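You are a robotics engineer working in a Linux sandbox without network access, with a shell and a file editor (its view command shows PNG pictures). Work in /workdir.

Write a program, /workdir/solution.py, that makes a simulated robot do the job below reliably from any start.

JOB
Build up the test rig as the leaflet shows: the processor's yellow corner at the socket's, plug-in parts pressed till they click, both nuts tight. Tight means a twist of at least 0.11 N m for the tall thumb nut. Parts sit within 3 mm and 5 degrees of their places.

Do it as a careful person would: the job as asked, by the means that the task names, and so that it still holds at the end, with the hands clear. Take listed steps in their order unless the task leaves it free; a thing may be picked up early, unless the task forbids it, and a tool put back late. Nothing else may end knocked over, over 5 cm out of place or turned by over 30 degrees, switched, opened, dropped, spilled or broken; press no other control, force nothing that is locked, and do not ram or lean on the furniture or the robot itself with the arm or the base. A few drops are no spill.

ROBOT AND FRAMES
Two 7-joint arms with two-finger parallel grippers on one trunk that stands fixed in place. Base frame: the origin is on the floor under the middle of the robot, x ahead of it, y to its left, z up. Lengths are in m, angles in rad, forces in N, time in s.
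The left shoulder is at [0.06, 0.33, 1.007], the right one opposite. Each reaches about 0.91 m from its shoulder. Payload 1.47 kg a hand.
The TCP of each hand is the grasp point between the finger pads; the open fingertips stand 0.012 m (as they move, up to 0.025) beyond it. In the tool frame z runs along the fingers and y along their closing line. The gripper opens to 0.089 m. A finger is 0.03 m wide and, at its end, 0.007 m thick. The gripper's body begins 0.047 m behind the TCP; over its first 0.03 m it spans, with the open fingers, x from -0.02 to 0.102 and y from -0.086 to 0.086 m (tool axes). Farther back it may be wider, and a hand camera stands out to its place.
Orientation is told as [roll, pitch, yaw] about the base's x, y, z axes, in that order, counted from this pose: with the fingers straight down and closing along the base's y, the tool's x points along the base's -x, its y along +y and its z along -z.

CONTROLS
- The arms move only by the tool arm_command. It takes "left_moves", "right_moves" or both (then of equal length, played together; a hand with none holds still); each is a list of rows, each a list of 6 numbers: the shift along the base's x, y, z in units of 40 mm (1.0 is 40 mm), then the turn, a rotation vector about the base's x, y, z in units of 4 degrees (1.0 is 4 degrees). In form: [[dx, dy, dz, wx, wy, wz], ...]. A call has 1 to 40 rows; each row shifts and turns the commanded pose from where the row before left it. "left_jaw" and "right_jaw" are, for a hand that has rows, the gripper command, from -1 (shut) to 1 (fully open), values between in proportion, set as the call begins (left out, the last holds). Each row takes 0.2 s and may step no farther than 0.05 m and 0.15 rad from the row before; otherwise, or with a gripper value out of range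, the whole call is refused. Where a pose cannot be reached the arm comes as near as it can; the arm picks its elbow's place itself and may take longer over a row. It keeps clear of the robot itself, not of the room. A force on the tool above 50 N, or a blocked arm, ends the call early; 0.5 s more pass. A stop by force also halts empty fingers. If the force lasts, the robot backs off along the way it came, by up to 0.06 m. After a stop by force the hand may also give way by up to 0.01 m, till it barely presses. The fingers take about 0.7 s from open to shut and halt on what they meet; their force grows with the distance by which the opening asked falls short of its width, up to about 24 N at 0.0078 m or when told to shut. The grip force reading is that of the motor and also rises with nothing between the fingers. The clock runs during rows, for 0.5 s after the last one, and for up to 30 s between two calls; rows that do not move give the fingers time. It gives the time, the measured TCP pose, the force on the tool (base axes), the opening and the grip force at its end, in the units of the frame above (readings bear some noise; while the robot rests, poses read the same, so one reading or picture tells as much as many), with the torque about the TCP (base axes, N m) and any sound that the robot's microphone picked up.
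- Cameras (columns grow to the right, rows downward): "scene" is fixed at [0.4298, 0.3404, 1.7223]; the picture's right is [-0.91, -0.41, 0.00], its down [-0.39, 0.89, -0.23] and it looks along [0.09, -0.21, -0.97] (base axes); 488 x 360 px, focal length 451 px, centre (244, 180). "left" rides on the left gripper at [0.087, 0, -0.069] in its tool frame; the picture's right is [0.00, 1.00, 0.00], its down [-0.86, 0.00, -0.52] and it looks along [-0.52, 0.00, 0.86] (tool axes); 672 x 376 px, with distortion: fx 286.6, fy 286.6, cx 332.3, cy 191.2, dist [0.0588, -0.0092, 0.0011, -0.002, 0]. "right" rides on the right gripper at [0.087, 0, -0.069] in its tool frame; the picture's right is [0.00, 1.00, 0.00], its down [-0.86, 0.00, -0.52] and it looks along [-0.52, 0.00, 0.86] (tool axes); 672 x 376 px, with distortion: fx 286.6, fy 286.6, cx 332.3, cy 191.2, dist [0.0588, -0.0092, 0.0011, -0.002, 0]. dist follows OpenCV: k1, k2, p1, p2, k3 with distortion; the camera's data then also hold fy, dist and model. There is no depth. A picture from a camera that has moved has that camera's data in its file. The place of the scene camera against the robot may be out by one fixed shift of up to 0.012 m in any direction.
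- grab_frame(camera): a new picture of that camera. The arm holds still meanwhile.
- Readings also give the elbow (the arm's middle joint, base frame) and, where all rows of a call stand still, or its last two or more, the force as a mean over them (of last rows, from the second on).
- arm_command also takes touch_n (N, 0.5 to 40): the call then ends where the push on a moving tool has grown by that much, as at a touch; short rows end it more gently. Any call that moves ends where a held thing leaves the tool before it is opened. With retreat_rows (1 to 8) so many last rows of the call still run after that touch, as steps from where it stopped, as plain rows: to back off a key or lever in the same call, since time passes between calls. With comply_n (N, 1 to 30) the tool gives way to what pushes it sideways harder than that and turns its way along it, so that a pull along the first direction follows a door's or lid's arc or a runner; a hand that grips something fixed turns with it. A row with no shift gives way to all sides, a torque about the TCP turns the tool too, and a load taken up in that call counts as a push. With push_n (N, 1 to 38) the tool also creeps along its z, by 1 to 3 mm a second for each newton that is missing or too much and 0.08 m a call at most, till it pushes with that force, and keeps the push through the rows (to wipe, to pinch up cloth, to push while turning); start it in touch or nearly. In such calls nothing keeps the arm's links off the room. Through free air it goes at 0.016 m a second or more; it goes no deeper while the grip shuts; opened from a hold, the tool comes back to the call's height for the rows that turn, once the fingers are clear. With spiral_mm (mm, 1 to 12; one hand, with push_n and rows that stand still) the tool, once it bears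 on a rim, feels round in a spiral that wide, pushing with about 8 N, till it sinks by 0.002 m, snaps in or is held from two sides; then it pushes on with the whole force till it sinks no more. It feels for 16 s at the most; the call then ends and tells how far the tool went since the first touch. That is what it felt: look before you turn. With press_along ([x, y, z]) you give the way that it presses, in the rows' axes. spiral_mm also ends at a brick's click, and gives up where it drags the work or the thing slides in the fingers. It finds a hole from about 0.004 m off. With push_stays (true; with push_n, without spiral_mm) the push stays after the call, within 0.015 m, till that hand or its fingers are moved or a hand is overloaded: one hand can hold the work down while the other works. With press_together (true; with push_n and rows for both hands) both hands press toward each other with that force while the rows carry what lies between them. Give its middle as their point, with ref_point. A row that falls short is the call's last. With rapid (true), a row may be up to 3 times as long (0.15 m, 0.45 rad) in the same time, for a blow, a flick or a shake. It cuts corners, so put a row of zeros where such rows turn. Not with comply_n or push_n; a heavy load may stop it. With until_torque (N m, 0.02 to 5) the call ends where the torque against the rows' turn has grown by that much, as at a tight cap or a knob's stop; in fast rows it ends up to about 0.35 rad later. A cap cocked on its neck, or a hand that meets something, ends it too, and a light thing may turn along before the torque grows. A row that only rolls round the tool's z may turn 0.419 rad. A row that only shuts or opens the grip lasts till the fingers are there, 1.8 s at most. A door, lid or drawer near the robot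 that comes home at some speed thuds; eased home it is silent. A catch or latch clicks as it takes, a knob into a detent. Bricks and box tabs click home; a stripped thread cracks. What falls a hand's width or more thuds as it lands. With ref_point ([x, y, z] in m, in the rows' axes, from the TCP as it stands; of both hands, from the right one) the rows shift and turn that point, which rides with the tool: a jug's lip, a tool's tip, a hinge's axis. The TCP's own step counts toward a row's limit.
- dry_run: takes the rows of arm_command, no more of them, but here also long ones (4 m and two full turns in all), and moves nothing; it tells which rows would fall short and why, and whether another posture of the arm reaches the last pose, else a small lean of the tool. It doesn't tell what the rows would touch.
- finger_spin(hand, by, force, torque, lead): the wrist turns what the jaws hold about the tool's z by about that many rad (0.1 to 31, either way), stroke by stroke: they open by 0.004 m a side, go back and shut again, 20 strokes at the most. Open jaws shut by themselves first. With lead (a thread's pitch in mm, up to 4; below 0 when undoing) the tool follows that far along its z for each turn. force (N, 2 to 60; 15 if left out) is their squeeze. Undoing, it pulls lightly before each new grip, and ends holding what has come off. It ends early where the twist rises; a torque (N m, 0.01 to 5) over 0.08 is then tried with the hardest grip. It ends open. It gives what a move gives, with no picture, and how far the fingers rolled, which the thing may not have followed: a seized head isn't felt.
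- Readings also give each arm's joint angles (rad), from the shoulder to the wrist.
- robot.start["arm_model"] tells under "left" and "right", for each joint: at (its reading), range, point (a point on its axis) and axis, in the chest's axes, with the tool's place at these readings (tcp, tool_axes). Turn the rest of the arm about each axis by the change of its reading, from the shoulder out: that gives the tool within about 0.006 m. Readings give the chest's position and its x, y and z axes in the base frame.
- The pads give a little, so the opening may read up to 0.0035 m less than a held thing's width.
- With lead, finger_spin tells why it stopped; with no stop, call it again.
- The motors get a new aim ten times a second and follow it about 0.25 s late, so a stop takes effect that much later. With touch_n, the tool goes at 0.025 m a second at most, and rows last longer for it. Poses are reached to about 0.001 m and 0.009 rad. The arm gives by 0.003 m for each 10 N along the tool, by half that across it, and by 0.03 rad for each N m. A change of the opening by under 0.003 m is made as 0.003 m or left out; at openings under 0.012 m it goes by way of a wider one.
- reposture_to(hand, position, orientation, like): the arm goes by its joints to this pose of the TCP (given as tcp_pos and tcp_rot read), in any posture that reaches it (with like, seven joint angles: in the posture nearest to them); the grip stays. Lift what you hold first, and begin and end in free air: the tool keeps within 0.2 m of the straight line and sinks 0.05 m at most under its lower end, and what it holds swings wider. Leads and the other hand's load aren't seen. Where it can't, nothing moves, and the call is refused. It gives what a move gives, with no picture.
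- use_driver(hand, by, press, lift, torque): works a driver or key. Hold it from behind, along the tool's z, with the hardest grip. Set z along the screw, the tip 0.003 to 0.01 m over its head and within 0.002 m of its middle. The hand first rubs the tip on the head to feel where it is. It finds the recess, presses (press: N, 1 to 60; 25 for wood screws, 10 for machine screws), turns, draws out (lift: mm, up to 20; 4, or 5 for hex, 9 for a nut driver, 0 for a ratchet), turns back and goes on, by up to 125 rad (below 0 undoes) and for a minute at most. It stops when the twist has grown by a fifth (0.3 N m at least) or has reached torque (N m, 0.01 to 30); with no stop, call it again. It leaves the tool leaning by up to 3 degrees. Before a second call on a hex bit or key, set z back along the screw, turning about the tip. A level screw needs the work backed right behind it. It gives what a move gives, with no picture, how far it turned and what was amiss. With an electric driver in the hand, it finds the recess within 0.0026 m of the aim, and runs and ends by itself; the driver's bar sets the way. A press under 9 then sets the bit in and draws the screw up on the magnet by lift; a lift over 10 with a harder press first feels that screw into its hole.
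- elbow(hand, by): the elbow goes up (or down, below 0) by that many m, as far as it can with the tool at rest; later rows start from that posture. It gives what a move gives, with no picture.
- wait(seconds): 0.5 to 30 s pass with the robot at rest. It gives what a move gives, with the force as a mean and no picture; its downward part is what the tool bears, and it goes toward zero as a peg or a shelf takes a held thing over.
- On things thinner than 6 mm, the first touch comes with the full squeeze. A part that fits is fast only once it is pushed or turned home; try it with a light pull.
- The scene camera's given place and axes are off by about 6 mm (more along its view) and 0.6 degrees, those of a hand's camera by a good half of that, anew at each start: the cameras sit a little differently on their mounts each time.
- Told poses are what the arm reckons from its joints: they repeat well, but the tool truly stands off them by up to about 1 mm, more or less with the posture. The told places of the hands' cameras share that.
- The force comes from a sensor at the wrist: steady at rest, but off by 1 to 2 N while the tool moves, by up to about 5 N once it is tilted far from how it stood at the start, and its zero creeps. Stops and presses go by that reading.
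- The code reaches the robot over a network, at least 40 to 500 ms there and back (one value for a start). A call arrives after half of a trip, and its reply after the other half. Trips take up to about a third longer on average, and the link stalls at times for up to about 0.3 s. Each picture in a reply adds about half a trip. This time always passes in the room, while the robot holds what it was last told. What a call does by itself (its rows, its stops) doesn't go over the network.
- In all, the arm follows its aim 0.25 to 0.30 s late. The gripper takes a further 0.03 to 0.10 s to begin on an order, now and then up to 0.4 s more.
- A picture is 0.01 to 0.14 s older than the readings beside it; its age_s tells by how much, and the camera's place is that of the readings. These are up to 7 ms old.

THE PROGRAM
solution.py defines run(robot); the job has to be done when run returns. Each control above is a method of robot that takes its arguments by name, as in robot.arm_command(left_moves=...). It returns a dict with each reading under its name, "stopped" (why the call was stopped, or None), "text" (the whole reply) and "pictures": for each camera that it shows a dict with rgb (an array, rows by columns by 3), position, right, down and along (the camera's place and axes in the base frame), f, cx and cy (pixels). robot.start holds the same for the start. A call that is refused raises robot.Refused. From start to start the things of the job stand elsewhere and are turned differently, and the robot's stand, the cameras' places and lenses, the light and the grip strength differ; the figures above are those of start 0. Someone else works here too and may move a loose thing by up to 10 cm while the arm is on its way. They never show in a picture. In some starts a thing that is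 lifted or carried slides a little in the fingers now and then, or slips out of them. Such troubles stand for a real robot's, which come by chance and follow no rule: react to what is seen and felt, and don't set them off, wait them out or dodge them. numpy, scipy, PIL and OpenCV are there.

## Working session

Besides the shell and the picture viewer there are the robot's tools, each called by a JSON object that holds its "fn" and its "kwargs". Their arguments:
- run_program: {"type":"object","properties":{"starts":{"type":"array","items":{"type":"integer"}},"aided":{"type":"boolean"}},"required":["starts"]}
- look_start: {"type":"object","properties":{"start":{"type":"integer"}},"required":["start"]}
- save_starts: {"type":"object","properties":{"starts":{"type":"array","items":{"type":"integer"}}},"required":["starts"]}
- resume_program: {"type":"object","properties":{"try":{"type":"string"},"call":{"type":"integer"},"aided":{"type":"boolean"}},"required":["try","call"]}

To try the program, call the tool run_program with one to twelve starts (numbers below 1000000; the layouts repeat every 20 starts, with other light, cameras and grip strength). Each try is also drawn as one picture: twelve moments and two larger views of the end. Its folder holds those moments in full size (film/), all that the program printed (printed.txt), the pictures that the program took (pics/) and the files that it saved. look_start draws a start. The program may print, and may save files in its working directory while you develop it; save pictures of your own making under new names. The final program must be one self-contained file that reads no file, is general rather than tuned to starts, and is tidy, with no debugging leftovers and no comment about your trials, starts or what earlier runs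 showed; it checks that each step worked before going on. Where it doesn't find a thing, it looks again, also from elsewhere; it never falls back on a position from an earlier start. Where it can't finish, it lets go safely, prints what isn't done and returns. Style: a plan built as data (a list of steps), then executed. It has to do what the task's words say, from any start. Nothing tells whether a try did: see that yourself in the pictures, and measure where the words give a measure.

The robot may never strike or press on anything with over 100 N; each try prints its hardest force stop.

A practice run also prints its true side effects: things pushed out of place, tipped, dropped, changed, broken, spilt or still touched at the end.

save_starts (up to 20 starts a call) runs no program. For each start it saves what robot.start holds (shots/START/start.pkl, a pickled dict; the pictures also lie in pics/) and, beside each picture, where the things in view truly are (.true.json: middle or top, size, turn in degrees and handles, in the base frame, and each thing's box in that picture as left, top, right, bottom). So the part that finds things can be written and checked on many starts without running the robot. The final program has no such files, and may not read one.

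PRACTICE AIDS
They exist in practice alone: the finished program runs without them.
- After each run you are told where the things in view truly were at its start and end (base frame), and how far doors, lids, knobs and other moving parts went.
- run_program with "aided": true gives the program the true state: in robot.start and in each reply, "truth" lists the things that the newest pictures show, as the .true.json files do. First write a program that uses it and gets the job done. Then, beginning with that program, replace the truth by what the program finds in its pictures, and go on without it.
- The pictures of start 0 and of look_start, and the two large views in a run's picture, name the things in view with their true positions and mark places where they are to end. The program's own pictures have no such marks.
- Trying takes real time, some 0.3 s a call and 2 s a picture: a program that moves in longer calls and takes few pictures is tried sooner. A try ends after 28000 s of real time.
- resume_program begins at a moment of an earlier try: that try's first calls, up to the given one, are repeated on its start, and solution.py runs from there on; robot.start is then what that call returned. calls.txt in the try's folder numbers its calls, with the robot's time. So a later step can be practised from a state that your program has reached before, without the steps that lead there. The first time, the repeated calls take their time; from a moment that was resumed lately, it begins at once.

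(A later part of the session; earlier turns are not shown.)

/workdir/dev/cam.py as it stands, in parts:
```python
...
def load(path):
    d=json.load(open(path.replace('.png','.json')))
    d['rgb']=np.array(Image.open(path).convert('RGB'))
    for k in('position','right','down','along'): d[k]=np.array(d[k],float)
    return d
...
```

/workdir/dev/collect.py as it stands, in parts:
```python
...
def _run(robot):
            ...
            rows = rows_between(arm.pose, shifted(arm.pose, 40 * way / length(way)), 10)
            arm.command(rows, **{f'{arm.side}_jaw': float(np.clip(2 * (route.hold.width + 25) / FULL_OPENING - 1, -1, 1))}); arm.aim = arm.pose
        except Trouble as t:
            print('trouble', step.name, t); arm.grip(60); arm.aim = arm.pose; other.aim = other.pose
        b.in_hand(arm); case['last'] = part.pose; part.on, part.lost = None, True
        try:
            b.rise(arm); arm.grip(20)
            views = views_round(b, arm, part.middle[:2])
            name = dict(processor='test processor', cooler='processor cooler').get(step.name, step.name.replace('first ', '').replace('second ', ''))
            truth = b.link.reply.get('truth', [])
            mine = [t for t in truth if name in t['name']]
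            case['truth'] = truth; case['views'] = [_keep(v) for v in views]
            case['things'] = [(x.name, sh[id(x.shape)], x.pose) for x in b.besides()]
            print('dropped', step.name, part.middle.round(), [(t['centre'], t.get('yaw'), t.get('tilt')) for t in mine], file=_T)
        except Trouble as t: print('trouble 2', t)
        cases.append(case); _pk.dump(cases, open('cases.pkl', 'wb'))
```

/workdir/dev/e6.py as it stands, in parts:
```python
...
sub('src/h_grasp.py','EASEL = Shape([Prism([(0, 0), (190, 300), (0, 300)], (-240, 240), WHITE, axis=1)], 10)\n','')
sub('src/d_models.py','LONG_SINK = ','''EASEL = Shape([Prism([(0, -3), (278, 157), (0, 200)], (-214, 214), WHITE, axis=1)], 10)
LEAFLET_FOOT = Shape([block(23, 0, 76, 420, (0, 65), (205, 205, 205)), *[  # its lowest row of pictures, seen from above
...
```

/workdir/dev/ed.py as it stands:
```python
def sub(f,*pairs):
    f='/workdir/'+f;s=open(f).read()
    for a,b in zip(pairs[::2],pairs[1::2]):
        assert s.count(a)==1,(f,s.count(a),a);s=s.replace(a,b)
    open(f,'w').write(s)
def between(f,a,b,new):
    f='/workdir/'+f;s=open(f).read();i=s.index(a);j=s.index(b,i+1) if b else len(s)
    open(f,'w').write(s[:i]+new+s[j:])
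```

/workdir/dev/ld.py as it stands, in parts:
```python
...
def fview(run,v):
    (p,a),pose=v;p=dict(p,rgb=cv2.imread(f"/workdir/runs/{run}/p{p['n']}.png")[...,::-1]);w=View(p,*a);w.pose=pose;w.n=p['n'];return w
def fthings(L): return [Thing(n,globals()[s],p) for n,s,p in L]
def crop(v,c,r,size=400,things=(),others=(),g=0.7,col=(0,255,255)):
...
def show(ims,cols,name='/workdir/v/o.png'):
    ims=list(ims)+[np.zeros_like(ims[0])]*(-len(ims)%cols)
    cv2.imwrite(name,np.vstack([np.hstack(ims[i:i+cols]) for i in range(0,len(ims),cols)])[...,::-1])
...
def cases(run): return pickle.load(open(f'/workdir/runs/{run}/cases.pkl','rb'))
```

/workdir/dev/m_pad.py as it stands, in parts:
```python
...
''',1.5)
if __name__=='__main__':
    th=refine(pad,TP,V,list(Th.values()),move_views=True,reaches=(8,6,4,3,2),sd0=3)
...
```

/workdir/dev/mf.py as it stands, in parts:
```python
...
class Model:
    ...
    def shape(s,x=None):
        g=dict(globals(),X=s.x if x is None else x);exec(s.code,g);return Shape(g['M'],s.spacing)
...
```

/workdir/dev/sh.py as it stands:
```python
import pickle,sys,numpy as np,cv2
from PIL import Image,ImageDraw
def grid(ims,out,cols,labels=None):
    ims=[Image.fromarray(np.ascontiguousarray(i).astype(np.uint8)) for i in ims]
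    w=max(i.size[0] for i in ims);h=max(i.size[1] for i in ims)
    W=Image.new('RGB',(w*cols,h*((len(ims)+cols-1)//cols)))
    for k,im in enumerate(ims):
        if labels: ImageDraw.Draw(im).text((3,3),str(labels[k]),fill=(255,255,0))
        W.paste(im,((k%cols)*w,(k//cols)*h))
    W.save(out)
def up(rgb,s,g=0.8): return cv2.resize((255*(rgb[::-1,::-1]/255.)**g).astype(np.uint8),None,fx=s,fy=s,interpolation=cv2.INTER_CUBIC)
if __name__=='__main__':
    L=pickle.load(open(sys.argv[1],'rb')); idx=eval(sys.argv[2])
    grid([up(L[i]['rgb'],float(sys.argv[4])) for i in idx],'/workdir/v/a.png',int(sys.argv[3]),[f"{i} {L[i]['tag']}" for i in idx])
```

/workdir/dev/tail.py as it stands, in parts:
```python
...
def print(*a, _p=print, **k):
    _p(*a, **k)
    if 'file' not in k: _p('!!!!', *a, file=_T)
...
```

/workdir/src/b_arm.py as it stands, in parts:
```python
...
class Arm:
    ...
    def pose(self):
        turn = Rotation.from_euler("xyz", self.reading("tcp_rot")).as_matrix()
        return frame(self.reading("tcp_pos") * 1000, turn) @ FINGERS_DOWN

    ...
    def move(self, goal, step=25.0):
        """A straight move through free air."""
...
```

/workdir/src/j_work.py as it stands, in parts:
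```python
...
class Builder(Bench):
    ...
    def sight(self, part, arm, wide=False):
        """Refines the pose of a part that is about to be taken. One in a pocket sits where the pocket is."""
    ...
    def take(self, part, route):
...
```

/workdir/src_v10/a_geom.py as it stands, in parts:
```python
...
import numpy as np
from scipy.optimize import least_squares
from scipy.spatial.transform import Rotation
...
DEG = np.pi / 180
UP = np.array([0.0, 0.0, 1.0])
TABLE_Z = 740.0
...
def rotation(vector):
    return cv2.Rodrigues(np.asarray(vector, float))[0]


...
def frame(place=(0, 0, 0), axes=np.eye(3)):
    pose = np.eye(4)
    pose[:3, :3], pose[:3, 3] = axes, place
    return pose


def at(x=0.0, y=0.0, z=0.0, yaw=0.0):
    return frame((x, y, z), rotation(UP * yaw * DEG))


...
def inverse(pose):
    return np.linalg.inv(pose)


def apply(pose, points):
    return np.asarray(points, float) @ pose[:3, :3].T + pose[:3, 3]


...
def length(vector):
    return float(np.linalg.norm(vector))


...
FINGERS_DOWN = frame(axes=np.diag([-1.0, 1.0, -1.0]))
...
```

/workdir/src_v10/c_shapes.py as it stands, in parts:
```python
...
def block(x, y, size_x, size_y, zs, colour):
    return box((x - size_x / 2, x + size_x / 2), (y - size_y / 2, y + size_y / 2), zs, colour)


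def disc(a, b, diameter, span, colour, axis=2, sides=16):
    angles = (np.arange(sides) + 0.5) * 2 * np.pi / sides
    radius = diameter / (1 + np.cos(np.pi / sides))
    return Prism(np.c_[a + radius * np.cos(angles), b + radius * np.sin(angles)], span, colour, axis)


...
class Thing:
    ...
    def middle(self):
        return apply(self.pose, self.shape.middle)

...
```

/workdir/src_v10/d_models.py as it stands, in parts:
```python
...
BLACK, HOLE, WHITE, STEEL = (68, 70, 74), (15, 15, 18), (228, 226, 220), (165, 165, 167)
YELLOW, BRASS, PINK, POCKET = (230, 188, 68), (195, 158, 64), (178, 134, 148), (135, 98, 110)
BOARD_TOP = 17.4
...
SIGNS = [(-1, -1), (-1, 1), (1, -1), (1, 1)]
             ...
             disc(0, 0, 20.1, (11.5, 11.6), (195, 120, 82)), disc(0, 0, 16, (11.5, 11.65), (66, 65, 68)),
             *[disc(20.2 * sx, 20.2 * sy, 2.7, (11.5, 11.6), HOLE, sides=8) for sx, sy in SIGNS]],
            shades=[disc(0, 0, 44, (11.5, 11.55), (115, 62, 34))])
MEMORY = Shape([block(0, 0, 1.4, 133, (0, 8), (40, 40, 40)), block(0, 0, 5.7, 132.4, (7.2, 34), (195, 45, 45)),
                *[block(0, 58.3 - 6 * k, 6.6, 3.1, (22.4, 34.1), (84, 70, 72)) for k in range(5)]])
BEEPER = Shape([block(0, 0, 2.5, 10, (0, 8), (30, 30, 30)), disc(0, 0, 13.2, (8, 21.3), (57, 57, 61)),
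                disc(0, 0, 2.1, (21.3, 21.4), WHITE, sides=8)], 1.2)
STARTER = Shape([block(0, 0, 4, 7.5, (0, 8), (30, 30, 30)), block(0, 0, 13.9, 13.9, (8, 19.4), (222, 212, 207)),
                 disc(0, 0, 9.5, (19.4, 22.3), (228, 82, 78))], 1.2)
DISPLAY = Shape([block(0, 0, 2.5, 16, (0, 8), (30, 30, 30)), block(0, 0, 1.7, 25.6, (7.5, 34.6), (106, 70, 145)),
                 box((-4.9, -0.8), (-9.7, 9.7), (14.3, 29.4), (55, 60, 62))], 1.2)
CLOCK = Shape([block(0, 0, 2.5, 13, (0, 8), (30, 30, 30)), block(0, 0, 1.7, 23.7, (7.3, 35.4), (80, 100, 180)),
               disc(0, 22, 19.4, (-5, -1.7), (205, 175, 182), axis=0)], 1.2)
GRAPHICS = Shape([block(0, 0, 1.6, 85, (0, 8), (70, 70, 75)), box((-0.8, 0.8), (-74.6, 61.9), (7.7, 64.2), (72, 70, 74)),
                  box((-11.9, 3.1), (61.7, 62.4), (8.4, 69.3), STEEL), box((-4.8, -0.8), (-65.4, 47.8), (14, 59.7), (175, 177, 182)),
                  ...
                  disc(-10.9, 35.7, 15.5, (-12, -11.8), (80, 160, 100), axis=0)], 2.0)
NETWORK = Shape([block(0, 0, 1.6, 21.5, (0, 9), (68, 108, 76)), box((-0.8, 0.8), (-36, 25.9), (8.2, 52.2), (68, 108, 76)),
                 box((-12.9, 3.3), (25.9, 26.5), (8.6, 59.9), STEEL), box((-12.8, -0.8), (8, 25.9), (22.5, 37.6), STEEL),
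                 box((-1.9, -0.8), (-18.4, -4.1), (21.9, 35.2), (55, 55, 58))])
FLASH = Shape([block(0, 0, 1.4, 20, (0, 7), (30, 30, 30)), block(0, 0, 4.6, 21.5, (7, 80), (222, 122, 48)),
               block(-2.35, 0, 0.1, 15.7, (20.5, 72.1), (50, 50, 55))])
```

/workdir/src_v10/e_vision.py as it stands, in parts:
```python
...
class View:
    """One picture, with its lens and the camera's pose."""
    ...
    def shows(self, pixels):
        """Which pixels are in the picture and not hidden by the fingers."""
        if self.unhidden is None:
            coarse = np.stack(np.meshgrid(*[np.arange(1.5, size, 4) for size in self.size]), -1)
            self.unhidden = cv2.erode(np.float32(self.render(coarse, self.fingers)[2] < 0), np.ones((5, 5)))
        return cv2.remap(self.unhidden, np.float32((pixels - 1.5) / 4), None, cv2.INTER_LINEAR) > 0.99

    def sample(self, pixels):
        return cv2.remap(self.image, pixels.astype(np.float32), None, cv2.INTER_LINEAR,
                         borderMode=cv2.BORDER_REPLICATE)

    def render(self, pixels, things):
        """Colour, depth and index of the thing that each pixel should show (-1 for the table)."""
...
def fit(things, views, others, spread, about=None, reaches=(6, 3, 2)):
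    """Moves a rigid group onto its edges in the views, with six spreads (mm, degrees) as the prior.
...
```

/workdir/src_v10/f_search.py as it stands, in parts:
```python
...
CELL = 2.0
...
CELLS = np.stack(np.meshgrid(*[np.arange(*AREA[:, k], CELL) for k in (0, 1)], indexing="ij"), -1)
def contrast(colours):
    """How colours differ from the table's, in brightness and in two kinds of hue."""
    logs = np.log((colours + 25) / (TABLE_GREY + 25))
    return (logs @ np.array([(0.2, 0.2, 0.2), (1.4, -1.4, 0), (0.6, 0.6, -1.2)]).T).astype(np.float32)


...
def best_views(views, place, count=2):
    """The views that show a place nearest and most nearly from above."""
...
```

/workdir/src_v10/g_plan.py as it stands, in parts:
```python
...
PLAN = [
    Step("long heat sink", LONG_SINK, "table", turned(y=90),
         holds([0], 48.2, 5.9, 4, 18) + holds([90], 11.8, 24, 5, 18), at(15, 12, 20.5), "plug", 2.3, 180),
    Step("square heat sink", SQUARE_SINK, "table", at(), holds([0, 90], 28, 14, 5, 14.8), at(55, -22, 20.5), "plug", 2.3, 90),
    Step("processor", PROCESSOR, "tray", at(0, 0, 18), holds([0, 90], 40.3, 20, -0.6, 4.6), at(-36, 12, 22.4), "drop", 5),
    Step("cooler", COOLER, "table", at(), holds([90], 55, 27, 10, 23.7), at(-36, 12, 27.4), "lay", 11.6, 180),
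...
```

View /workdir/v/o.png

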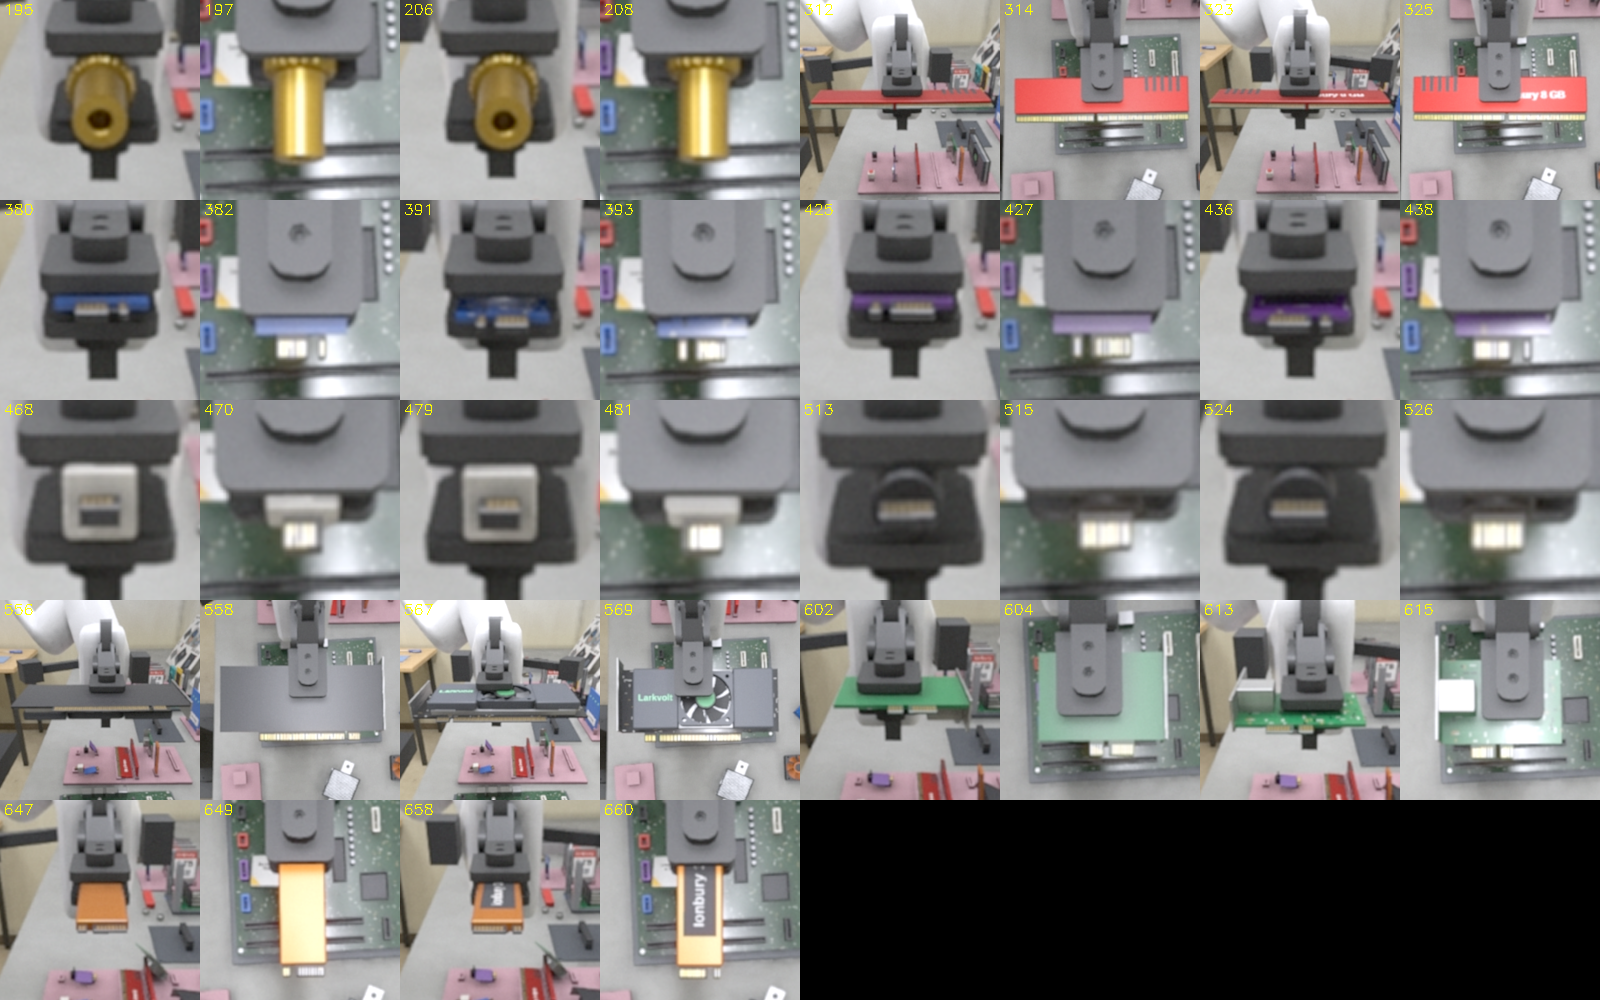

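```bash
cd /workdir/dev && cat >> ld.py <<'E'
def truth_of(c):
    st=PLAN[c['step']];name=dict(processor='test processor',cooler='processor cooler').get(st.name,st.name.replace('first ','').replace('second ',''))
    m=[t for t in c.get('truth',[]) if name in t['name']]
    if len(m)>1:
        k=[t for t in fthings(c['things']) if t.shape is st.shape]
        if k: m=[max(m,key=lambda t:length(np.array(t['centre'])*1000-k[0].middle))]
    p=apply(c['last'],st.shape.middle)
    return min(m,key=lambda t:length(np.array(t['centre'])[:2]*1000-p[:2])) if m else None
def allcases(pat='011'):
    import os
    for d in sorted(glob.glob(f'/workdir/runs/{pat}*/cases.pkl')):
        run=d.split('/')[-2]
        for c in cases(run):
            if 'views' in c: yield run,c
E
cat > x.py <<'E'
exec(open('/workdir/dev/ld.py').read())
ims=[]
for run,c in allcases():
    st=PLAN[c['step']];t=truth_of(c);V=[fview(run,v) for v in c['views']];p=apply(c['last'],st.shape.middle)
    q=np.array(t['centre'])*1000 if t else np.r_[p[:2],750]
    v=(best_views(V,q,1) or V)[0]
    im=crop(v,q,length(st.shape.high-st.shape.low)*0.5+18,176)
    cv2.putText(im,f"{run[9:]}:{c['step']} d{length((q-p)[:2]):.0f} t{t and t.get('tilt')} n{len(V)}",(2,170),0,0.4,(255,255,0),1);ims.append(im)
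show(ims,9)
E
python x.py
```

```text
(no output)
```

View /workdir/v/o.png

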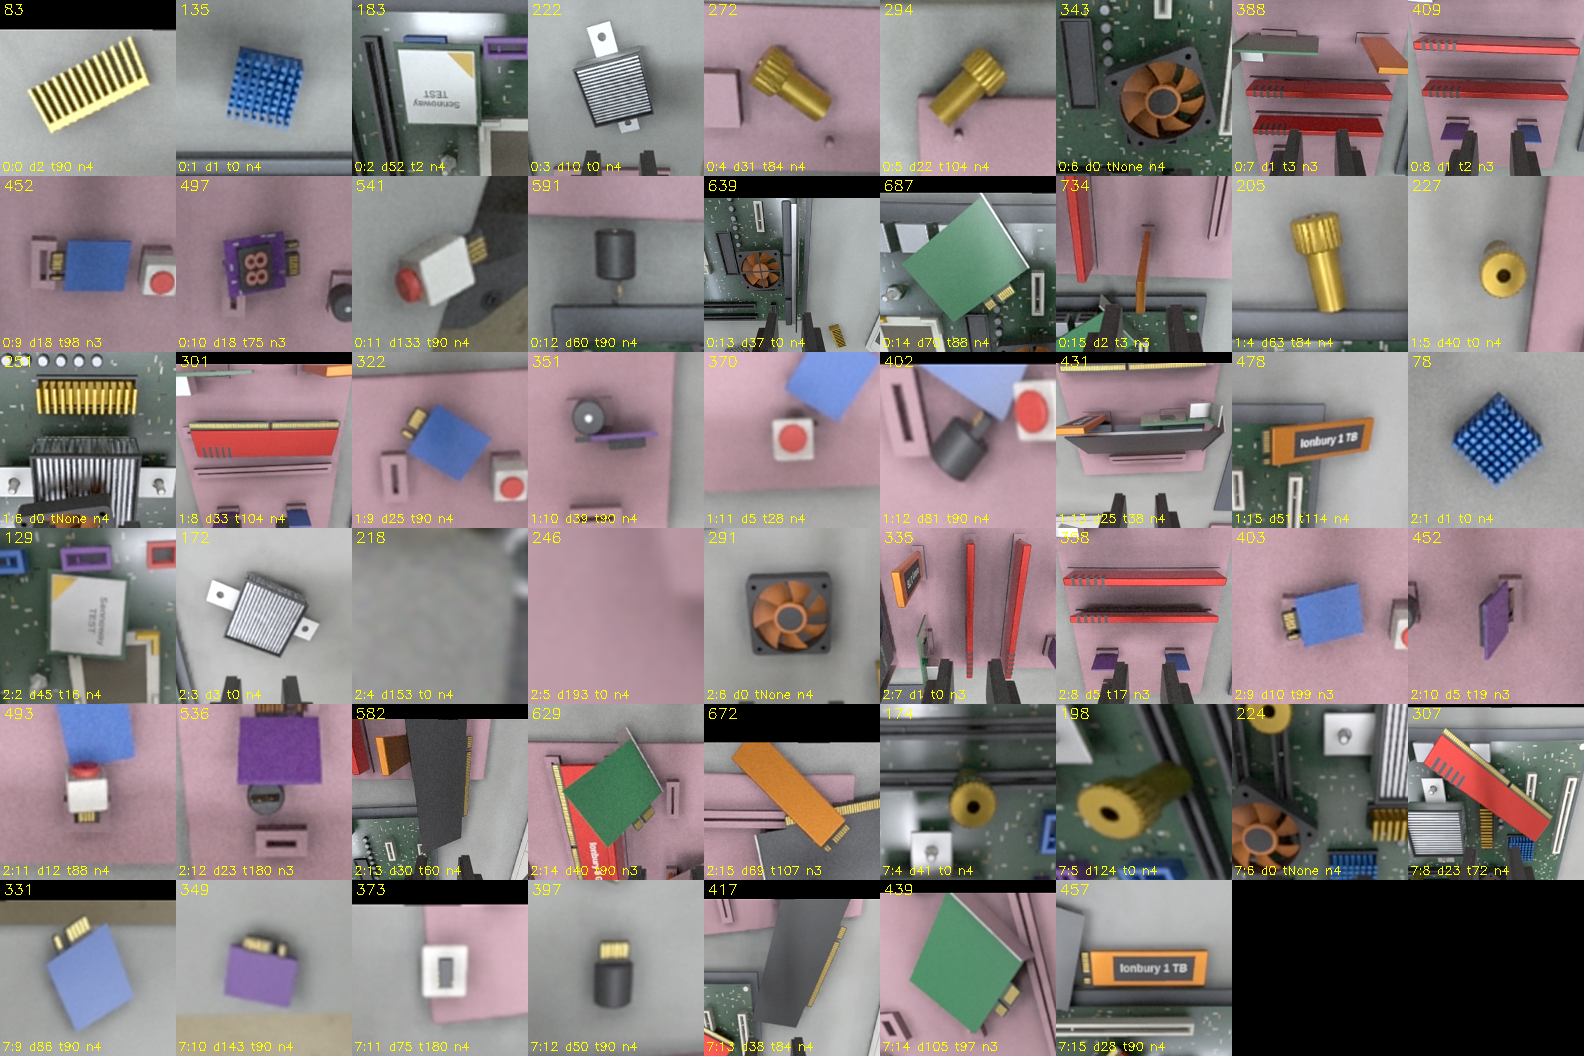

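```bash
cd /workdir && python - <<'E'
import sys;sys.path.insert(0,'/workdir/dev')
from ed import *
sub('src/d_models.py',
'YELLOW, BRASS, PINK, POCKET = (230, 188, 68), (195, 158, 64), (178, 134, 148), (135, 98, 110)',
'YELLOW, BRASS, GOLD = (230, 188, 68), (195, 158, 64), (165, 145, 85)\nPINK, POCKET = (178, 134, 148), (135, 98, 110)',
'block(0, 0, 1.4, 133, (0, 8), (40, 40, 40))','block(0, 0, 1.4, 133, (0, 8), GOLD)',
'block(0, 0, 2.5, 10, (0, 8), (30, 30, 30))','block(0, 0, 2.5, 10, (0, 8), GOLD)',
'block(0, 0, 4, 7.5, (0, 8), (30, 30, 30))','block(0, 0, 4, 7.5, (0, 8), GOLD)',
'block(0, 0, 2.5, 16, (0, 8), (30, 30, 30))','block(0, 0, 2.5, 16, (0, 8), GOLD)',
'block(0, 0, 2.5, 13, (0, 8), (30, 30, 30))','block(0, 0, 2.5, 13, (0, 8), GOLD)',
'block(0, 0, 1.6, 85, (0, 8), (70, 70, 75))','block(0, 0, 1.6, 85, (0, 8), GOLD)',
'block(0, 0, 1.6, 21.5, (0, 9), (68, 108, 76))','block(0, 0, 1.6, 21.5, (0, 8.2), GOLD)',
'block(0, 0, 1.4, 20, (0, 7), (30, 30, 30))','block(0, 0, 1.4, 20, (0, 7), GOLD)',
'''             *[disc(20.2 * sx, 20.2 * sy, 2.7, (11.5, 11.6), HOLE, sides=8) for sx, sy in SIGNS]],
            shades=[disc(0, 0, 44, (11.5, 11.55), (115, 62, 34))])''',
'''             *[disc(20.2 * sx, 20.2 * sy, 2.7, (-0.1, 11.6), HOLE, sides=8) for sx, sy in SIGNS],
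             disc(0, 0, 20.1, (-0.1, 0), (195, 120, 82)),
             block(0, 0, 2, 46, (-0.15, 0), (64, 63, 64)), block(0, 0, 46, 2, (-0.15, 0), (64, 63, 64))],
            shades=[disc(0, 0, 44, (-0.05, 11.55), (115, 62, 34))])''')
E
cat > src/f_stray.py <<'E'
# ---------------------------------------------------------------- finding a part in any attitude

DIRECTIONS = Rotation.random(4000, random_state=0).apply(UP)
DIRECTIONS = cv2.kmeans(np.float32(DIRECTIONS), 110, None, (cv2.TERM_CRITERIA_MAX_ITER, 20, 0), 1, cv2.KMEANS_PP_CENTERS)[2]


def likeness(one, other, tolerance):
    difference = (one - other) * np.float32(tolerance) ** -1
    return np.exp(-0.5 * np.einsum("...k,...k->...", difference, difference))


class Portraits:
    """How a shape looks from all directions: points on it and, every fourth, just beside it, with contrasts and weights."""

    COUNT = 240

    def __init__(self, shape, chance):
        self.radius = length(shape.high - shape.low) / 2
        across = np.linspace(-1, 1, 64) * (self.radius + 6) / 220
        pixels = np.stack(np.meshgrid(across, across), -1)
        camera = View({"rgb": np.zeros((1, 1, 3)), "f": 1, "cx": 0, "cy": 0}, FINGERS_DOWN, 0, at(z=-220), 1)
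        rays = np.dstack([pixels, np.ones((64, 64))])
        cell, beside = (across[1] - across[0]) * 220, np.arange(self.COUNT) % 4 == 3
        portraits = []
        for direction in DIRECTIONS:
            attitude = frame(axes=Rotation.align_vectors([UP], [direction])[0].as_matrix())
            colour, depth, owner = camera.render(pixels, [Thing("part", shape, attitude @ at(*-shape.middle))])
            away, nearest = distance_transform_edt(owner < 0, cell, return_indices=True)
            points = apply(inverse(attitude) @ camera.pose, rays * depth[tuple(nearest)][..., None]).reshape(-1, 3)
            chosen = np.where(beside, chance.choice(np.flatnonzero((away > 1.5) & (away < 3 + cell)), self.COUNT),
                              np.resize(chance.permutation(np.flatnonzero(owner == 0)), self.COUNT))
            portraits.append((points[chosen], contrast(colour[tuple(nearest)]).reshape(-1, 3)[chosen],
                              np.where(beside, -1.5, 1) * (owner == 0).sum() * cell ** 2 / (0.75 * self.COUNT)))
        self.points, self.contrasts, self.weights = (np.float32(column) for column in zip(*portraits))


class Surprise:
    """What a view shows, and how well the things that are known explain it."""

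    def __init__(self, view, things):
        self.view = view
        self.to_camera = np.float32(inverse(view.pose))
        self.lens = np.float32([[0.7 * view.focal, 0, 250], [0, 0.7 * view.focal, 140], [0, 0, 1]])
        pixels = cv2.initUndistortRectifyMap(view.lens, view.distortion, None, self.lens, (500, 280), cv2.CV_32FC2)[0]
        drawn, depth, owner = view.render(pixels, [*view.fingers, *things])
        seen, drawn = contrast(view.sample(pixels)), contrast(drawn)
        explained = np.max([likeness(seen, np.roll(drawn, shift, (0, 1)), (0.2, 0.13, 0.13))
                            for shift in ((0, 0), (0, 1), (1, 0), (0, -1), (-1, 0))], 0)
        self.layers = np.float32(np.dstack([seen, explained]))
        self.depth = np.float32(np.minimum(depth, 1000) * view.shows(pixels))

    def support(self, points, contrasts):
        """How much better the contrasts explain what is seen at points in the camera's frame, from -1 to 1."""
        depths = np.maximum(points[..., 2], 1)
        pixels = points[..., :2] * (self.lens[0, 0] / depths)[..., None] + self.lens[:2, 2]
        layers = cv2.remap(self.layers, pixels, None, cv2.INTER_LINEAR)
        in_sight = depths < cv2.remap(self.depth, pixels, None, cv2.INTER_NEAREST) + 2
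        return (likeness(layers[..., :3], contrasts, (0.3, 0.27, 0.27)) - layers[..., 3]) * in_sight

    def gain(self, portraits, places, attitudes, count):
        """The area that a part would explain, for many places of its middle and attitudes."""
        places, attitudes = np.float32(apply(self.to_camera, places)), self.to_camera[:3, :3] @ np.float32(attitudes)
        which = (np.einsum("nk,nkj->nj", -places, attitudes) @ DIRECTIONS.T).argmax(1)
        points = portraits.points[which, :count] @ attitudes.transpose(0, 2, 1) + places[:, None]
        support, weights = self.support(points, portraits.contrasts[which, :count]), portraits.weights[which, :count]
        return (np.where(weights > 0, support, np.maximum(support, 0)) * weights).sum(1) * portraits.COUNT / count


def likely_places(portraits, surprises, round_about):
    """The places over the table at which the views agree best on colours of the part that nothing else explains."""
    cells = CELLS[np.ix_(*np.abs([CELLS[:, 0, 0] - round_about[0], ])[0:1] < 220, np.abs(CELLS[0, :, 1] - round_about[1]) < 220)]
    colours = portraits.contrasts.reshape(-1, 3)[::1000]
    heights, maps = TABLE_Z + np.arange(3, 70, 7), []
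    for height in heights:
        points = np.dstack([cells, np.full(cells.shape[:2], height)])
        supports = [np.max([surprise.support(np.float32(apply(surprise.to_camera, points)), colour) for colour in colours], 0)
                    for surprise in surprises]
        agreed = np.maximum(np.mean(supports, 0) - 0.5 * np.std(supports, 0), 0)
        width = 0.3 * portraits.radius / CELL
        maps.append(cv2.GaussianBlur(agreed, (0, 0), width) - 0.8 * cv2.GaussianBlur(agreed, (0, 0), 3 * width))
    best, places = np.max(maps, 0), []
    for _ in range(10):
        cell = np.unravel_index(best.argmax(), best.shape)
        places.append(np.r_[cells[cell], heights[np.argmax(maps, 0)[cell]]])
        best[np.linalg.norm(cells - cells[cell], axis=2) < portraits.radius] = -1
    return np.array(places)


def locate(shape, views, others, round_about):
    """The likeliest poses of a part that may lie anyhow, as (how sure from 0 to 1, pose), the best first."""
    chance = np.random.default_rng(0)
    portraits, surprises = Portraits(shape, chance), [Surprise(view, others) for view in views]

    def improve(places, attitudes, spreads, tries, count):
        for spread in spreads:
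            steps = chance.normal(size=(len(places), tries, 6)) * spread * chance.uniform(0.2, 1, (len(places), tries, 1))
            steps[:, 0] = 0
            near = (places[:, None] + steps[..., :3] * (4 + 0.3 * portraits.radius)).reshape(-1, 3)
            turns = Rotation.from_rotvec(steps[..., 3:].reshape(-1, 3)).as_matrix() @ np.repeat(attitudes, tries, 0)
            gains = np.mean([surprise.gain(portraits, near, turns, count) for surprise in surprises], 0).reshape(-1, tries)
            best = gains.argmax(1) + tries * np.arange(len(places))
            places, attitudes = near[best], turns[best]
        order = np.argsort(-gains.max(1))
        return places[order], attitudes[order], gains.max(1)[order]

    places = np.repeat(likely_places(portraits, surprises, round_about), 60, 0)
    attitudes = Rotation.random(len(places), random_state=0).as_matrix()
    places, attitudes, gains = improve(places, attitudes, (1, 0.8, 0.6, 0.5, 0.4, 0.3), 24, 60)
    chosen = distinct(places, attitudes, 10)
    flips = [np.eye(3), *[rotation(axis * np.pi) for axis in np.eye(3)], rotation(UP * np.pi / 2), rotation(UP * -np.pi / 2)]
    places, attitudes, gains = improve(np.repeat(places[chosen], len(flips), 0), (attitudes[chosen, None] @ flips).reshape(-1, 3, 3),
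                                       np.geomspace(0.4, 0.06, 14), 24, portraits.COUNT)
    results = []
    for k in distinct(places, attitudes, 12):
        part = Thing("part", shape, frame(places[k], attitudes[k]) @ at(*-shape.middle))
        seen = fit([part], views, others, (3, 3, 3, 8, 8, 8), reaches=(6, 3, 2))
        seen.move([part])
        gain = np.mean([surprise.gain(portraits, part.middle[None], part.pose[None, :3, :3], portraits.COUNT) for surprise in surprises])
        results.append((seen.quality, gain / (portraits.weights.max() * 0.75 * portraits.COUNT), part.pose))
    return sorted(results, key=lambda result: -result[0] * result[1])


def distinct(places, attitudes, count):
    """The indices of the first poses that differ from all before them."""
    chosen = []
    for k in range(len(places)):
        if all(length(places[k] - places[j]) > 10 or np.trace(attitudes[k].T @ attitudes[j]) < 2.7 for j in chosen):
            chosen.append(k)
            if len(chosen) == count:
                break
    return chosen


E
sed -i 's/^from scipy.optimize/from scipy.ndimage import distance_transform_edt\nfrom scipy.optimize/' src/a_geom.py
cat > dev/loc.py <<'E'
import os;os.environ['OMP_NUM_THREADS']='1';os.environ['OPENBLAS_NUM_THREADS']='1'
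exec(open('/workdir/dev/ld.py').read())
import time,multiprocessing as mp
cv2.setNumThreads(1)
def job(rc):
    run,c=rc;st=PLAN[c['step']];V=[fview(run,v) for v in c['views']];t0=time.time();p=apply(c['last'],st.shape.middle)
    O=fthings(c['things'])+[Thing(n,PLAN[k].shape,P) for (r,k),(n,P) in KNOWN.items() if r==run and k<c['step']]
    R=locate(st.shape,V,O,p[:2]);t=truth_of(c);T=Thing('p',st.shape,R[0][-1]);q=np.array(t['centre'])*1000 if t else T.middle
    up=np.arccos(T.pose[2,2].clip(-1,1))/DEG
    alt=[r for r in R if length(apply(r[-1],st.shape.middle)-T.middle)>15][:1]
    line=f"{run[9:]}:{c['step']:<2} d{length(T.middle-q):5.1f} tilt {up:3.0f}/{t and t.get('tilt')} "+' '.join(f'{r[0]:.2f}x{r[1]:.2f}' for r in R[:3])+' far '+' '.join(f'{r[0]:.2f}x{r[1]:.2f}' for r in alt)+f' {time.time()-t0:.0f}s'
    v=(best_views(V,T.middle,1) or V)[0];im=crop(v,T.middle,length(st.shape.high-st.shape.low)*0.5+8,176,[T],O)
    cv2.putText(im,f"{run[9:]}:{c['step']} d{length(T.middle-q):.0f}",(2,170),0,0.4,(255,255,0),1)
    return line,im,((run,c['step']),(st.name,T.pose),length(T.middle-q)<9 and R[0][0]>0.35)
try: KNOWN=pickle.load(open('/workdir/dev/known.pkl','rb'))
except Exception: KNOWN={}
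if __name__=='__main__':
    sel=sys.argv[1:];L=[(r,c) for r,c in allcases() if not sel or f"{r[9:]}:{c['step']}" in sel or f":{c['step']}" in sel]
    with mp.Pool(2) as P: out=P.map(job,L,1)
    for l,im,(k,v,ok) in out:
        print(l)
        if ok: KNOWN[k]=v
    pickle.dump(KNOWN,open('/workdir/dev/known.pkl','wb'));show([o[1] for o in out],min(9,len(out)))
E
cd dev && time python loc.py 0:9 0:11 0:14 1:12
```

```text
0:9  d  7.6 tilt  84/98 0.85x0.42 0.78x0.46 0.76x0.46 far  26s
0:11 d120.8 tilt  97/90 0.37x0.48 0.39x0.45 0.34x0.46 far 0.31x0.42 32s
0:14 d  0.7 tilt  88/88 0.81x0.39 0.37x0.37 0.40x0.25 far  25s
1:12 d  1.8 tilt  74/90 0.80x0.45 0.82x0.44 0.84x0.43 far  21s
real	0m57.582s
user	1m31.018s
sys	0m4.189s
```

```bash
cd /workdir/dev && cat > x.py <<'E'
import sys;sys.argv=['x']
__name__='m'
exec(open('loc.py').read())
import cProfile,pstats
L=[(r,c) for r,c in allcases() if f"{r[9:]}:{c['step']}"=='0:14']
cProfile.run('job(L[0])','/tmp/p')
pstats.Stats('/tmp/p').sort_stats('cumtime').print_stats(14)
E
python x.py | tail -22 | cut -c1-130
```

```text
         825882 function calls (825874 primitive calls) in 32.686 seconds

   Ordered by: cumulative time
   List reduced from 277 to 14 due to restriction <14>

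   ncalls  tottime  percall  cumtime  percall filename:lineno(function)
        1    0.000    0.000   32.687   32.687 {built-in method builtins.exec}
        1    0.001    0.001   32.687   32.687 <string>:1(<module>)
        1    0.001    0.001   32.686   32.686 <string>:5(job)
        1    0.011    0.011   32.561   32.561 /workdir/src/f_stray.py:89(locate)
     1192    5.730    0.005   18.127    0.015 /workdir/src/f_stray.py:52(support)
        1    0.893    0.893   14.597   14.597 /workdir/src/f_stray.py:69(likely_places)
        2    0.242    0.121   11.250    5.625 /workdir/src/f_stray.py:94(improve)
      112    3.129    0.028   10.999    0.098 /workdir/src/f_stray.py:60(gain)
     2688    6.712    0.002    6.712    0.002 {remap}
     1212    4.599    0.004    5.914    0.005 /workdir/src/f_stray.py:7(likeness)
        8    0.055    0.007    4.538    0.567 /workdir/src/e_vision.py:159(fit)
      312    1.521    0.005    4.321    0.014 /workdir/src/e_vision.py:47(render)
       97    0.116    0.001    3.841    0.040 /workdir/src/e_vision.py:89(__init__)
    22048    2.953    0.000    2.981    0.000 /workdir/src/a_geom.py:58(apply)
```

View /workdir/v/o.png

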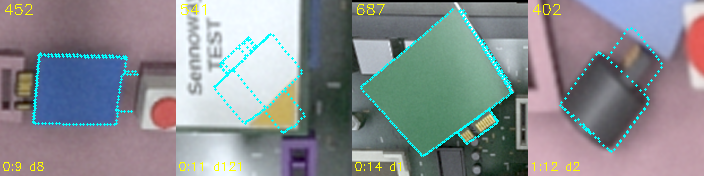

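```bash
cd /workdir && cat > dev/x.py <<'E'
from ed import *
between('src/f_stray.py','def likeness','class Portraits','''def likeness(one, other, tolerances):
    """How alike two contrasts are, from 0 to 1; their three parts lie along the first axis."""
    return np.exp(sum((a - b) ** 2 * np.float32(-0.5 / tolerance ** 2) for a, b, tolerance in zip(one, other, tolerances)))


''')
between('src/f_stray.py','class Surprise','def locate','''class Surprise:
    """What a view shows, without its distortion, and how well the things that are known explain it."""

    SIZE, FOCAL = (560, 300), 230

    def __init__(self, view, things):
        self.to_camera = np.float32(inverse(view.pose))
        lens = np.array([[self.FOCAL, 0, self.SIZE[0] / 2 - 0.5], [0, self.FOCAL, self.SIZE[1] / 2 - 0.5], [0, 0, 1]])
        pixels = cv2.initUndistortRectifyMap(view.lens, view.distortion, None, lens, self.SIZE, cv2.CV_32FC2)[0]
        drawn, depth, _ = view.render(pixels, [*view.fingers, *things])
        seen, drawn = (np.moveaxis(contrast(colours), -1, 0) for colours in (view.sample(pixels), drawn))
        self.seen = seen.reshape(3, -1)
        self.explained = np.max([likeness(seen, np.roll(drawn, shift, (1, 2)), (0.2, 0.13, 0.13))
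                                 for shift in ((0, 0), (0, 1), (1, 0), (0, -1), (-1, 0))], 0).ravel()
        self.depth = np.float32(np.pad((depth * view.shows(pixels))[1:-1, 1:-1], 1)).ravel()

    def pixels(self, x, y, z):
        """The flat indices of the pixels for points in the camera's frame, and which points are in sight."""
        scale = self.FOCAL / np.maximum(z, 10)
        column, row = (np.clip(way * scale + size / 2, 0, size - 1).astype(np.int32) for way, size in zip((x, y), self.SIZE))
        indices = row * self.SIZE[0] + column
        return indices, np.maximum(z, 10) < self.depth.take(indices) + 2

    def support(self, indices, contrasts):
        """How much better some contrasts explain pixels than the known things do, from -1 to 1."""
        return likeness(self.seen.take(indices, 1), contrasts, (0.3, 0.27, 0.27)) - self.explained.take(indices)

    def gain(self, portraits, places, attitudes, count):
        """The area that a part would explain, for many places of its middle and attitudes."""
        places, attitudes = np.float32(apply(self.to_camera, places)), self.to_camera[:3, :3] @ np.float32(attitudes)
        which = (np.einsum("nk,nkj->nj", -places, attitudes) @ DIRECTIONS.T).argmax(1)
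        indices, in_sight = self.pixels(*(attitudes @ portraits.points[which, :, :count] + places[..., None]).swapaxes(0, 1))
        support = self.support(indices, portraits.contrasts[which, :, :count].swapaxes(0, 1)) * in_sight
        weights = portraits.weights[which, :count]
        return (np.where(weights > 0, support, np.maximum(support, 0)) * weights).sum(1) * portraits.COUNT / count


def likely_places(portraits, surprises, round_about):
    """The places over the table at which the views agree best on colours of the part that nothing else explains."""
    cells = np.stack(np.meshgrid(*[middle + np.arange(-230, 230, CELL) for middle in round_about]), -1)
    heights = TABLE_Z + np.arange(3, 70, 7)
    points = np.float32([np.dstack([cells, np.full(cells.shape[:2], height)]) for height in heights])
    supports = []
    for surprise in surprises:
        every = np.arange(len(surprise.depth))
        support = np.max([surprise.support(every, colour) for colour in portraits.contrasts[::4, :, 0]], 0)
        indices, in_sight = surprise.pixels(*np.moveaxis(apply(surprise.to_camera, points), -1, 0))
        supports.append(support.take(indices) * in_sight)
    width = 0.3 * portraits.radius / CELL
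    blobs = np.array([cv2.GaussianBlur(agreed, (0, 0), width) - 0.8 * cv2.GaussianBlur(agreed, (0, 0), 3 * width)
                      for agreed in np.maximum(np.mean(supports, 0) - 0.5 * np.std(supports, 0), 0)])
    places = []
    for _ in range(10):
        places.append(points[np.unravel_index(blobs.argmax(), blobs.shape)])
        blobs[:, np.linalg.norm(cells - places[-1][:2], axis=2) < portraits.radius] = -1
    return np.array(places)


''')
sub('src/f_stray.py','portraits.append((points[chosen], contrast(colour[tuple(nearest)]).reshape(-1, 3)[chosen],','portraits.append((points[chosen].T, contrast(colour[tuple(nearest)]).reshape(-1, 3)[chosen].T,',
'self.points, self.contrasts, self.weights = (np.float32(column) for column in zip(*portraits))','self.points, self.contrasts, self.weights = (np.array(column, np.float32) for column in zip(*portraits))')
sub('dev/loc.py','''    with mp.Pool(2) as P: out=P.map(job,L,1)
    for l,im,(k,v,ok) in out:
        print(l)
        if ok: KNOWN[k]=v
''','''    out=[]
    for k in range(16):
        LL=[x for x in L if x[1]['step']==k]
        if not LL: continue
        with mp.Pool(2) as P: o=P.map(job,LL,1)
        for l,im,(k,v,ok) in o:
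            print(l,flush=True)
            if ok: KNOWN[k]=v
        out+=o
''',"    return line,im","    pickle.dump(R,open(f\"/tmp/R_{run[9:]}_{c['step']}.pkl\",'wb'))\n    return line,im")
E
cd dev && python x.py && time python loc.py
```

```text
0:0  d  1.2 tilt  90/90 0.94x0.32 0.94x0.31 0.89x0.31 far  32s
0:1  d  0.2 tilt   0/0 0.76x0.45 0.75x0.45 0.72x0.46 far  27s
2:1  d  0.7 tilt 179/0 0.88x0.40 0.88x0.40 0.84x0.36 far  30s
0:2  d  0.3 tilt   2/2 0.81x0.43 0.70x0.43 0.71x0.41 far 0.56x0.10 26s
2:2  d  0.5 tilt  15/16 0.79x0.49 0.64x0.43 0.65x0.43 far  28s
0:3  d  1.3 tilt   0/0 0.91x0.21 0.91x0.21 0.70x0.17 far 0.29x0.16 35s
2:3  d138.3 tilt 128/0 0.10x0.15 0.06x0.14 0.05x0.16 far 0.06x0.14 30s
0:4  d  1.5 tilt  83/84 0.80x0.37 0.80x0.36 0.80x0.36 far  13s
1:4  d  1.3 tilt  82/84 0.91x0.34 0.92x0.34 0.91x0.34 far  13s
2:4  d728.3 tilt   1/0 0.90x0.11 0.90x0.11 0.90x0.11 far 0.08x0.01 13s
7:4  d  1.2 tilt   1/0 0.69x0.31 0.69x0.30 0.69x0.29 far  12s
0:5  d  1.6 tilt 105/104 0.82x0.39 0.81x0.38 0.82x0.37 far  13s
1:5  d  1.5 tilt   0/0 0.93x0.40 0.93x0.40 0.93x0.40 far 0.96x0.19 15s
2:5  d796.3 tilt 104/0 0.12x0.01 0.12x0.01 0.14x0.01 far 0.12x0.01 16s
7:5  d  1.0 tilt   2/0 0.82x0.05 0.81x0.05 0.81x0.04 far 0.65x0.01 20s
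0:6  d  0.0 tilt   3/None 0.74x0.42 0.74x0.41 0.74x0.40 far  26s
1:6  d  0.0 tilt   0/None 0.83x0.37 0.83x0.36 0.83x0.34 far  29s
2:6  d  0.0 tilt   0/None 0.99x0.58 0.99x0.56 0.99x0.55 far  30s
7:6  d  0.0 tilt   0/None 0.79x0.42 0.79x0.40 0.79x0.38 far  35s
0:7  d  0.7 tilt   3/3 0.90x0.12 0.76x0.08 0.66x0.09 far 0.55x0.09 26s
2:7  d  6.0 tilt   1/0 0.81x0.15 0.70x0.13 0.65x0.14 far 0.52x0.10 24s
0:8  d  0.7 tilt   3/2 0.94x0.14 0.68x0.10 0.56x0.11 far 0.56x0.11 28s
1:8  d  1.1 tilt 102/104 0.86x0.63 0.65x0.59 0.62x0.50 far  30s
2:8  d  1.1 tilt  17/17 0.86x0.16 0.62x0.12 0.46x0.10 far 0.58x0.07 26s
7:8  d  1.3 tilt  71/72 0.96x0.57 0.75x0.55 0.74x0.49 far 0.65x0.43 45s
0:9  d  1.6 tilt  95/98 0.78x0.46 0.85x0.41 0.77x0.45 far  25s
1:9  d  1.7 tilt  91/90 0.88x0.67 0.79x0.59 0.70x0.44 far  31s
2:9  d  0.6 tilt 100/99 0.88x0.63 0.78x0.56 0.61x0.47 far  25s
7:9  d  1.5 tilt  91/90 0.80x0.58 0.71x0.49 0.70x0.49 far  26s
0:10 d  0.3 tilt  74/75 0.81x0.31 0.71x0.22 0.63x0.19 far  12s
1:10 d174.3 tilt  64/90 0.11x0.13 0.08x0.16 0.08x0.16 far 0.08x0.16 19s
2:10 d  0.7 tilt  20/19 0.88x0.31 0.63x0.25 0.64x0.22 far 0.15x0.23 13s
7:10 d  0.9 tilt  90/90 0.81x0.31 0.80x0.31 0.75x0.25 far 0.76x0.22 13s
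0:11 d 83.5 tilt 165/90 0.15x0.10 0.09x0.15 0.09x0.14 far 0.06x0.13 17s
1:11 d  1.0 tilt  28/28 0.87x0.56 0.86x0.53 0.88x0.51 far  14s
2:11 d  1.3 tilt  88/88 0.79x0.59 0.80x0.57 0.80x0.56 far  23s
7:11 d  1.6 tilt 179/180 0.80x0.37 0.79x0.37 0.72x0.34 far  22s
0:12 d  3.9 tilt  46/90 0.76x0.50 0.77x0.49 0.77x0.48 far  20s
1:12 d  0.5 tilt  92/90 0.77x0.45 0.78x0.44 0.77x0.44 far  22s
2:12 d247.3 tilt  21/180 0.16x0.47 0.17x0.43 0.14x0.44 far 0.12x0.51 16s
7:12 d  1.3 tilt  87/90 0.90x0.70 0.88x0.69 0.89x0.67 far  20s
Still running in the background as job /tmp/bash_jobs.1000/1ad7187c574b (pid 5227).
```

View /workdir/v/o.png

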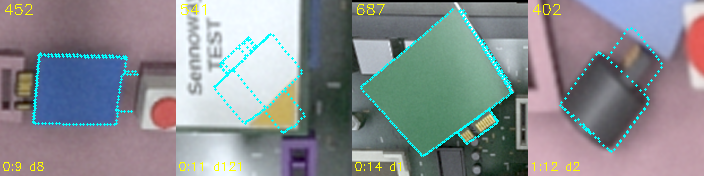

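```bash
while [ ! -f /tmp/bash_jobs.1000/1ad7187c574b/rc ]; do sleep 3; done; tail -11 /tmp/bash_jobs.1000/1ad7187c574b/stdout; cat /tmp/bash_jobs.1000/1ad7187c574b/stderr; nproc; uptime
```

```text
0:13 d 17.3 tilt  68/0 0.33x0.21 0.28x0.22 0.32x0.17 far 0.20x0.19 31s
1:13 d 28.5 tilt  75/38 0.55x0.40 0.47x0.43 0.36x0.40 far 0.47x0.43 26s
2:13 d  0.6 tilt  59/60 0.71x0.50 0.50x0.53 0.49x0.52 far 0.41x0.46 27s
7:13 d  1.1 tilt  82/84 0.59x0.51 0.54x0.51 0.43x0.47 far 0.37x0.46 24s
0:14 d  0.7 tilt  88/88 0.81x0.39 0.34x0.38 0.30x0.35 far  23s
2:14 d  0.6 tilt  90/90 0.68x0.24 0.57x0.17 0.47x0.18 far 0.37x0.17 23s
7:14 d  1.1 tilt  96/97 0.65x0.31 0.69x0.26 0.52x0.19 far  19s
0:15 d103.3 tilt  45/3 0.10x0.11 0.10x0.10 0.08x0.10 far 0.10x0.10 14s
1:15 d  0.5 tilt 115/114 0.95x0.38 0.80x0.29 0.05x0.22 far 0.05x0.22 17s
2:15 d  3.5 tilt 107/107 0.93x0.52 0.90x0.49 0.91x0.47 far 0.57x0.19 17s
7:15 d  1.5 tilt  90/90 0.97x0.47 0.97x0.46 0.96x0.46 far 0.56x0.18 20s

real	11m6.197s
user	17m27.669s
sys	0m22.229s
2
 05:48:33 up  4:57,  0 users,  load average: 1.73, 1.83, 1.23
```

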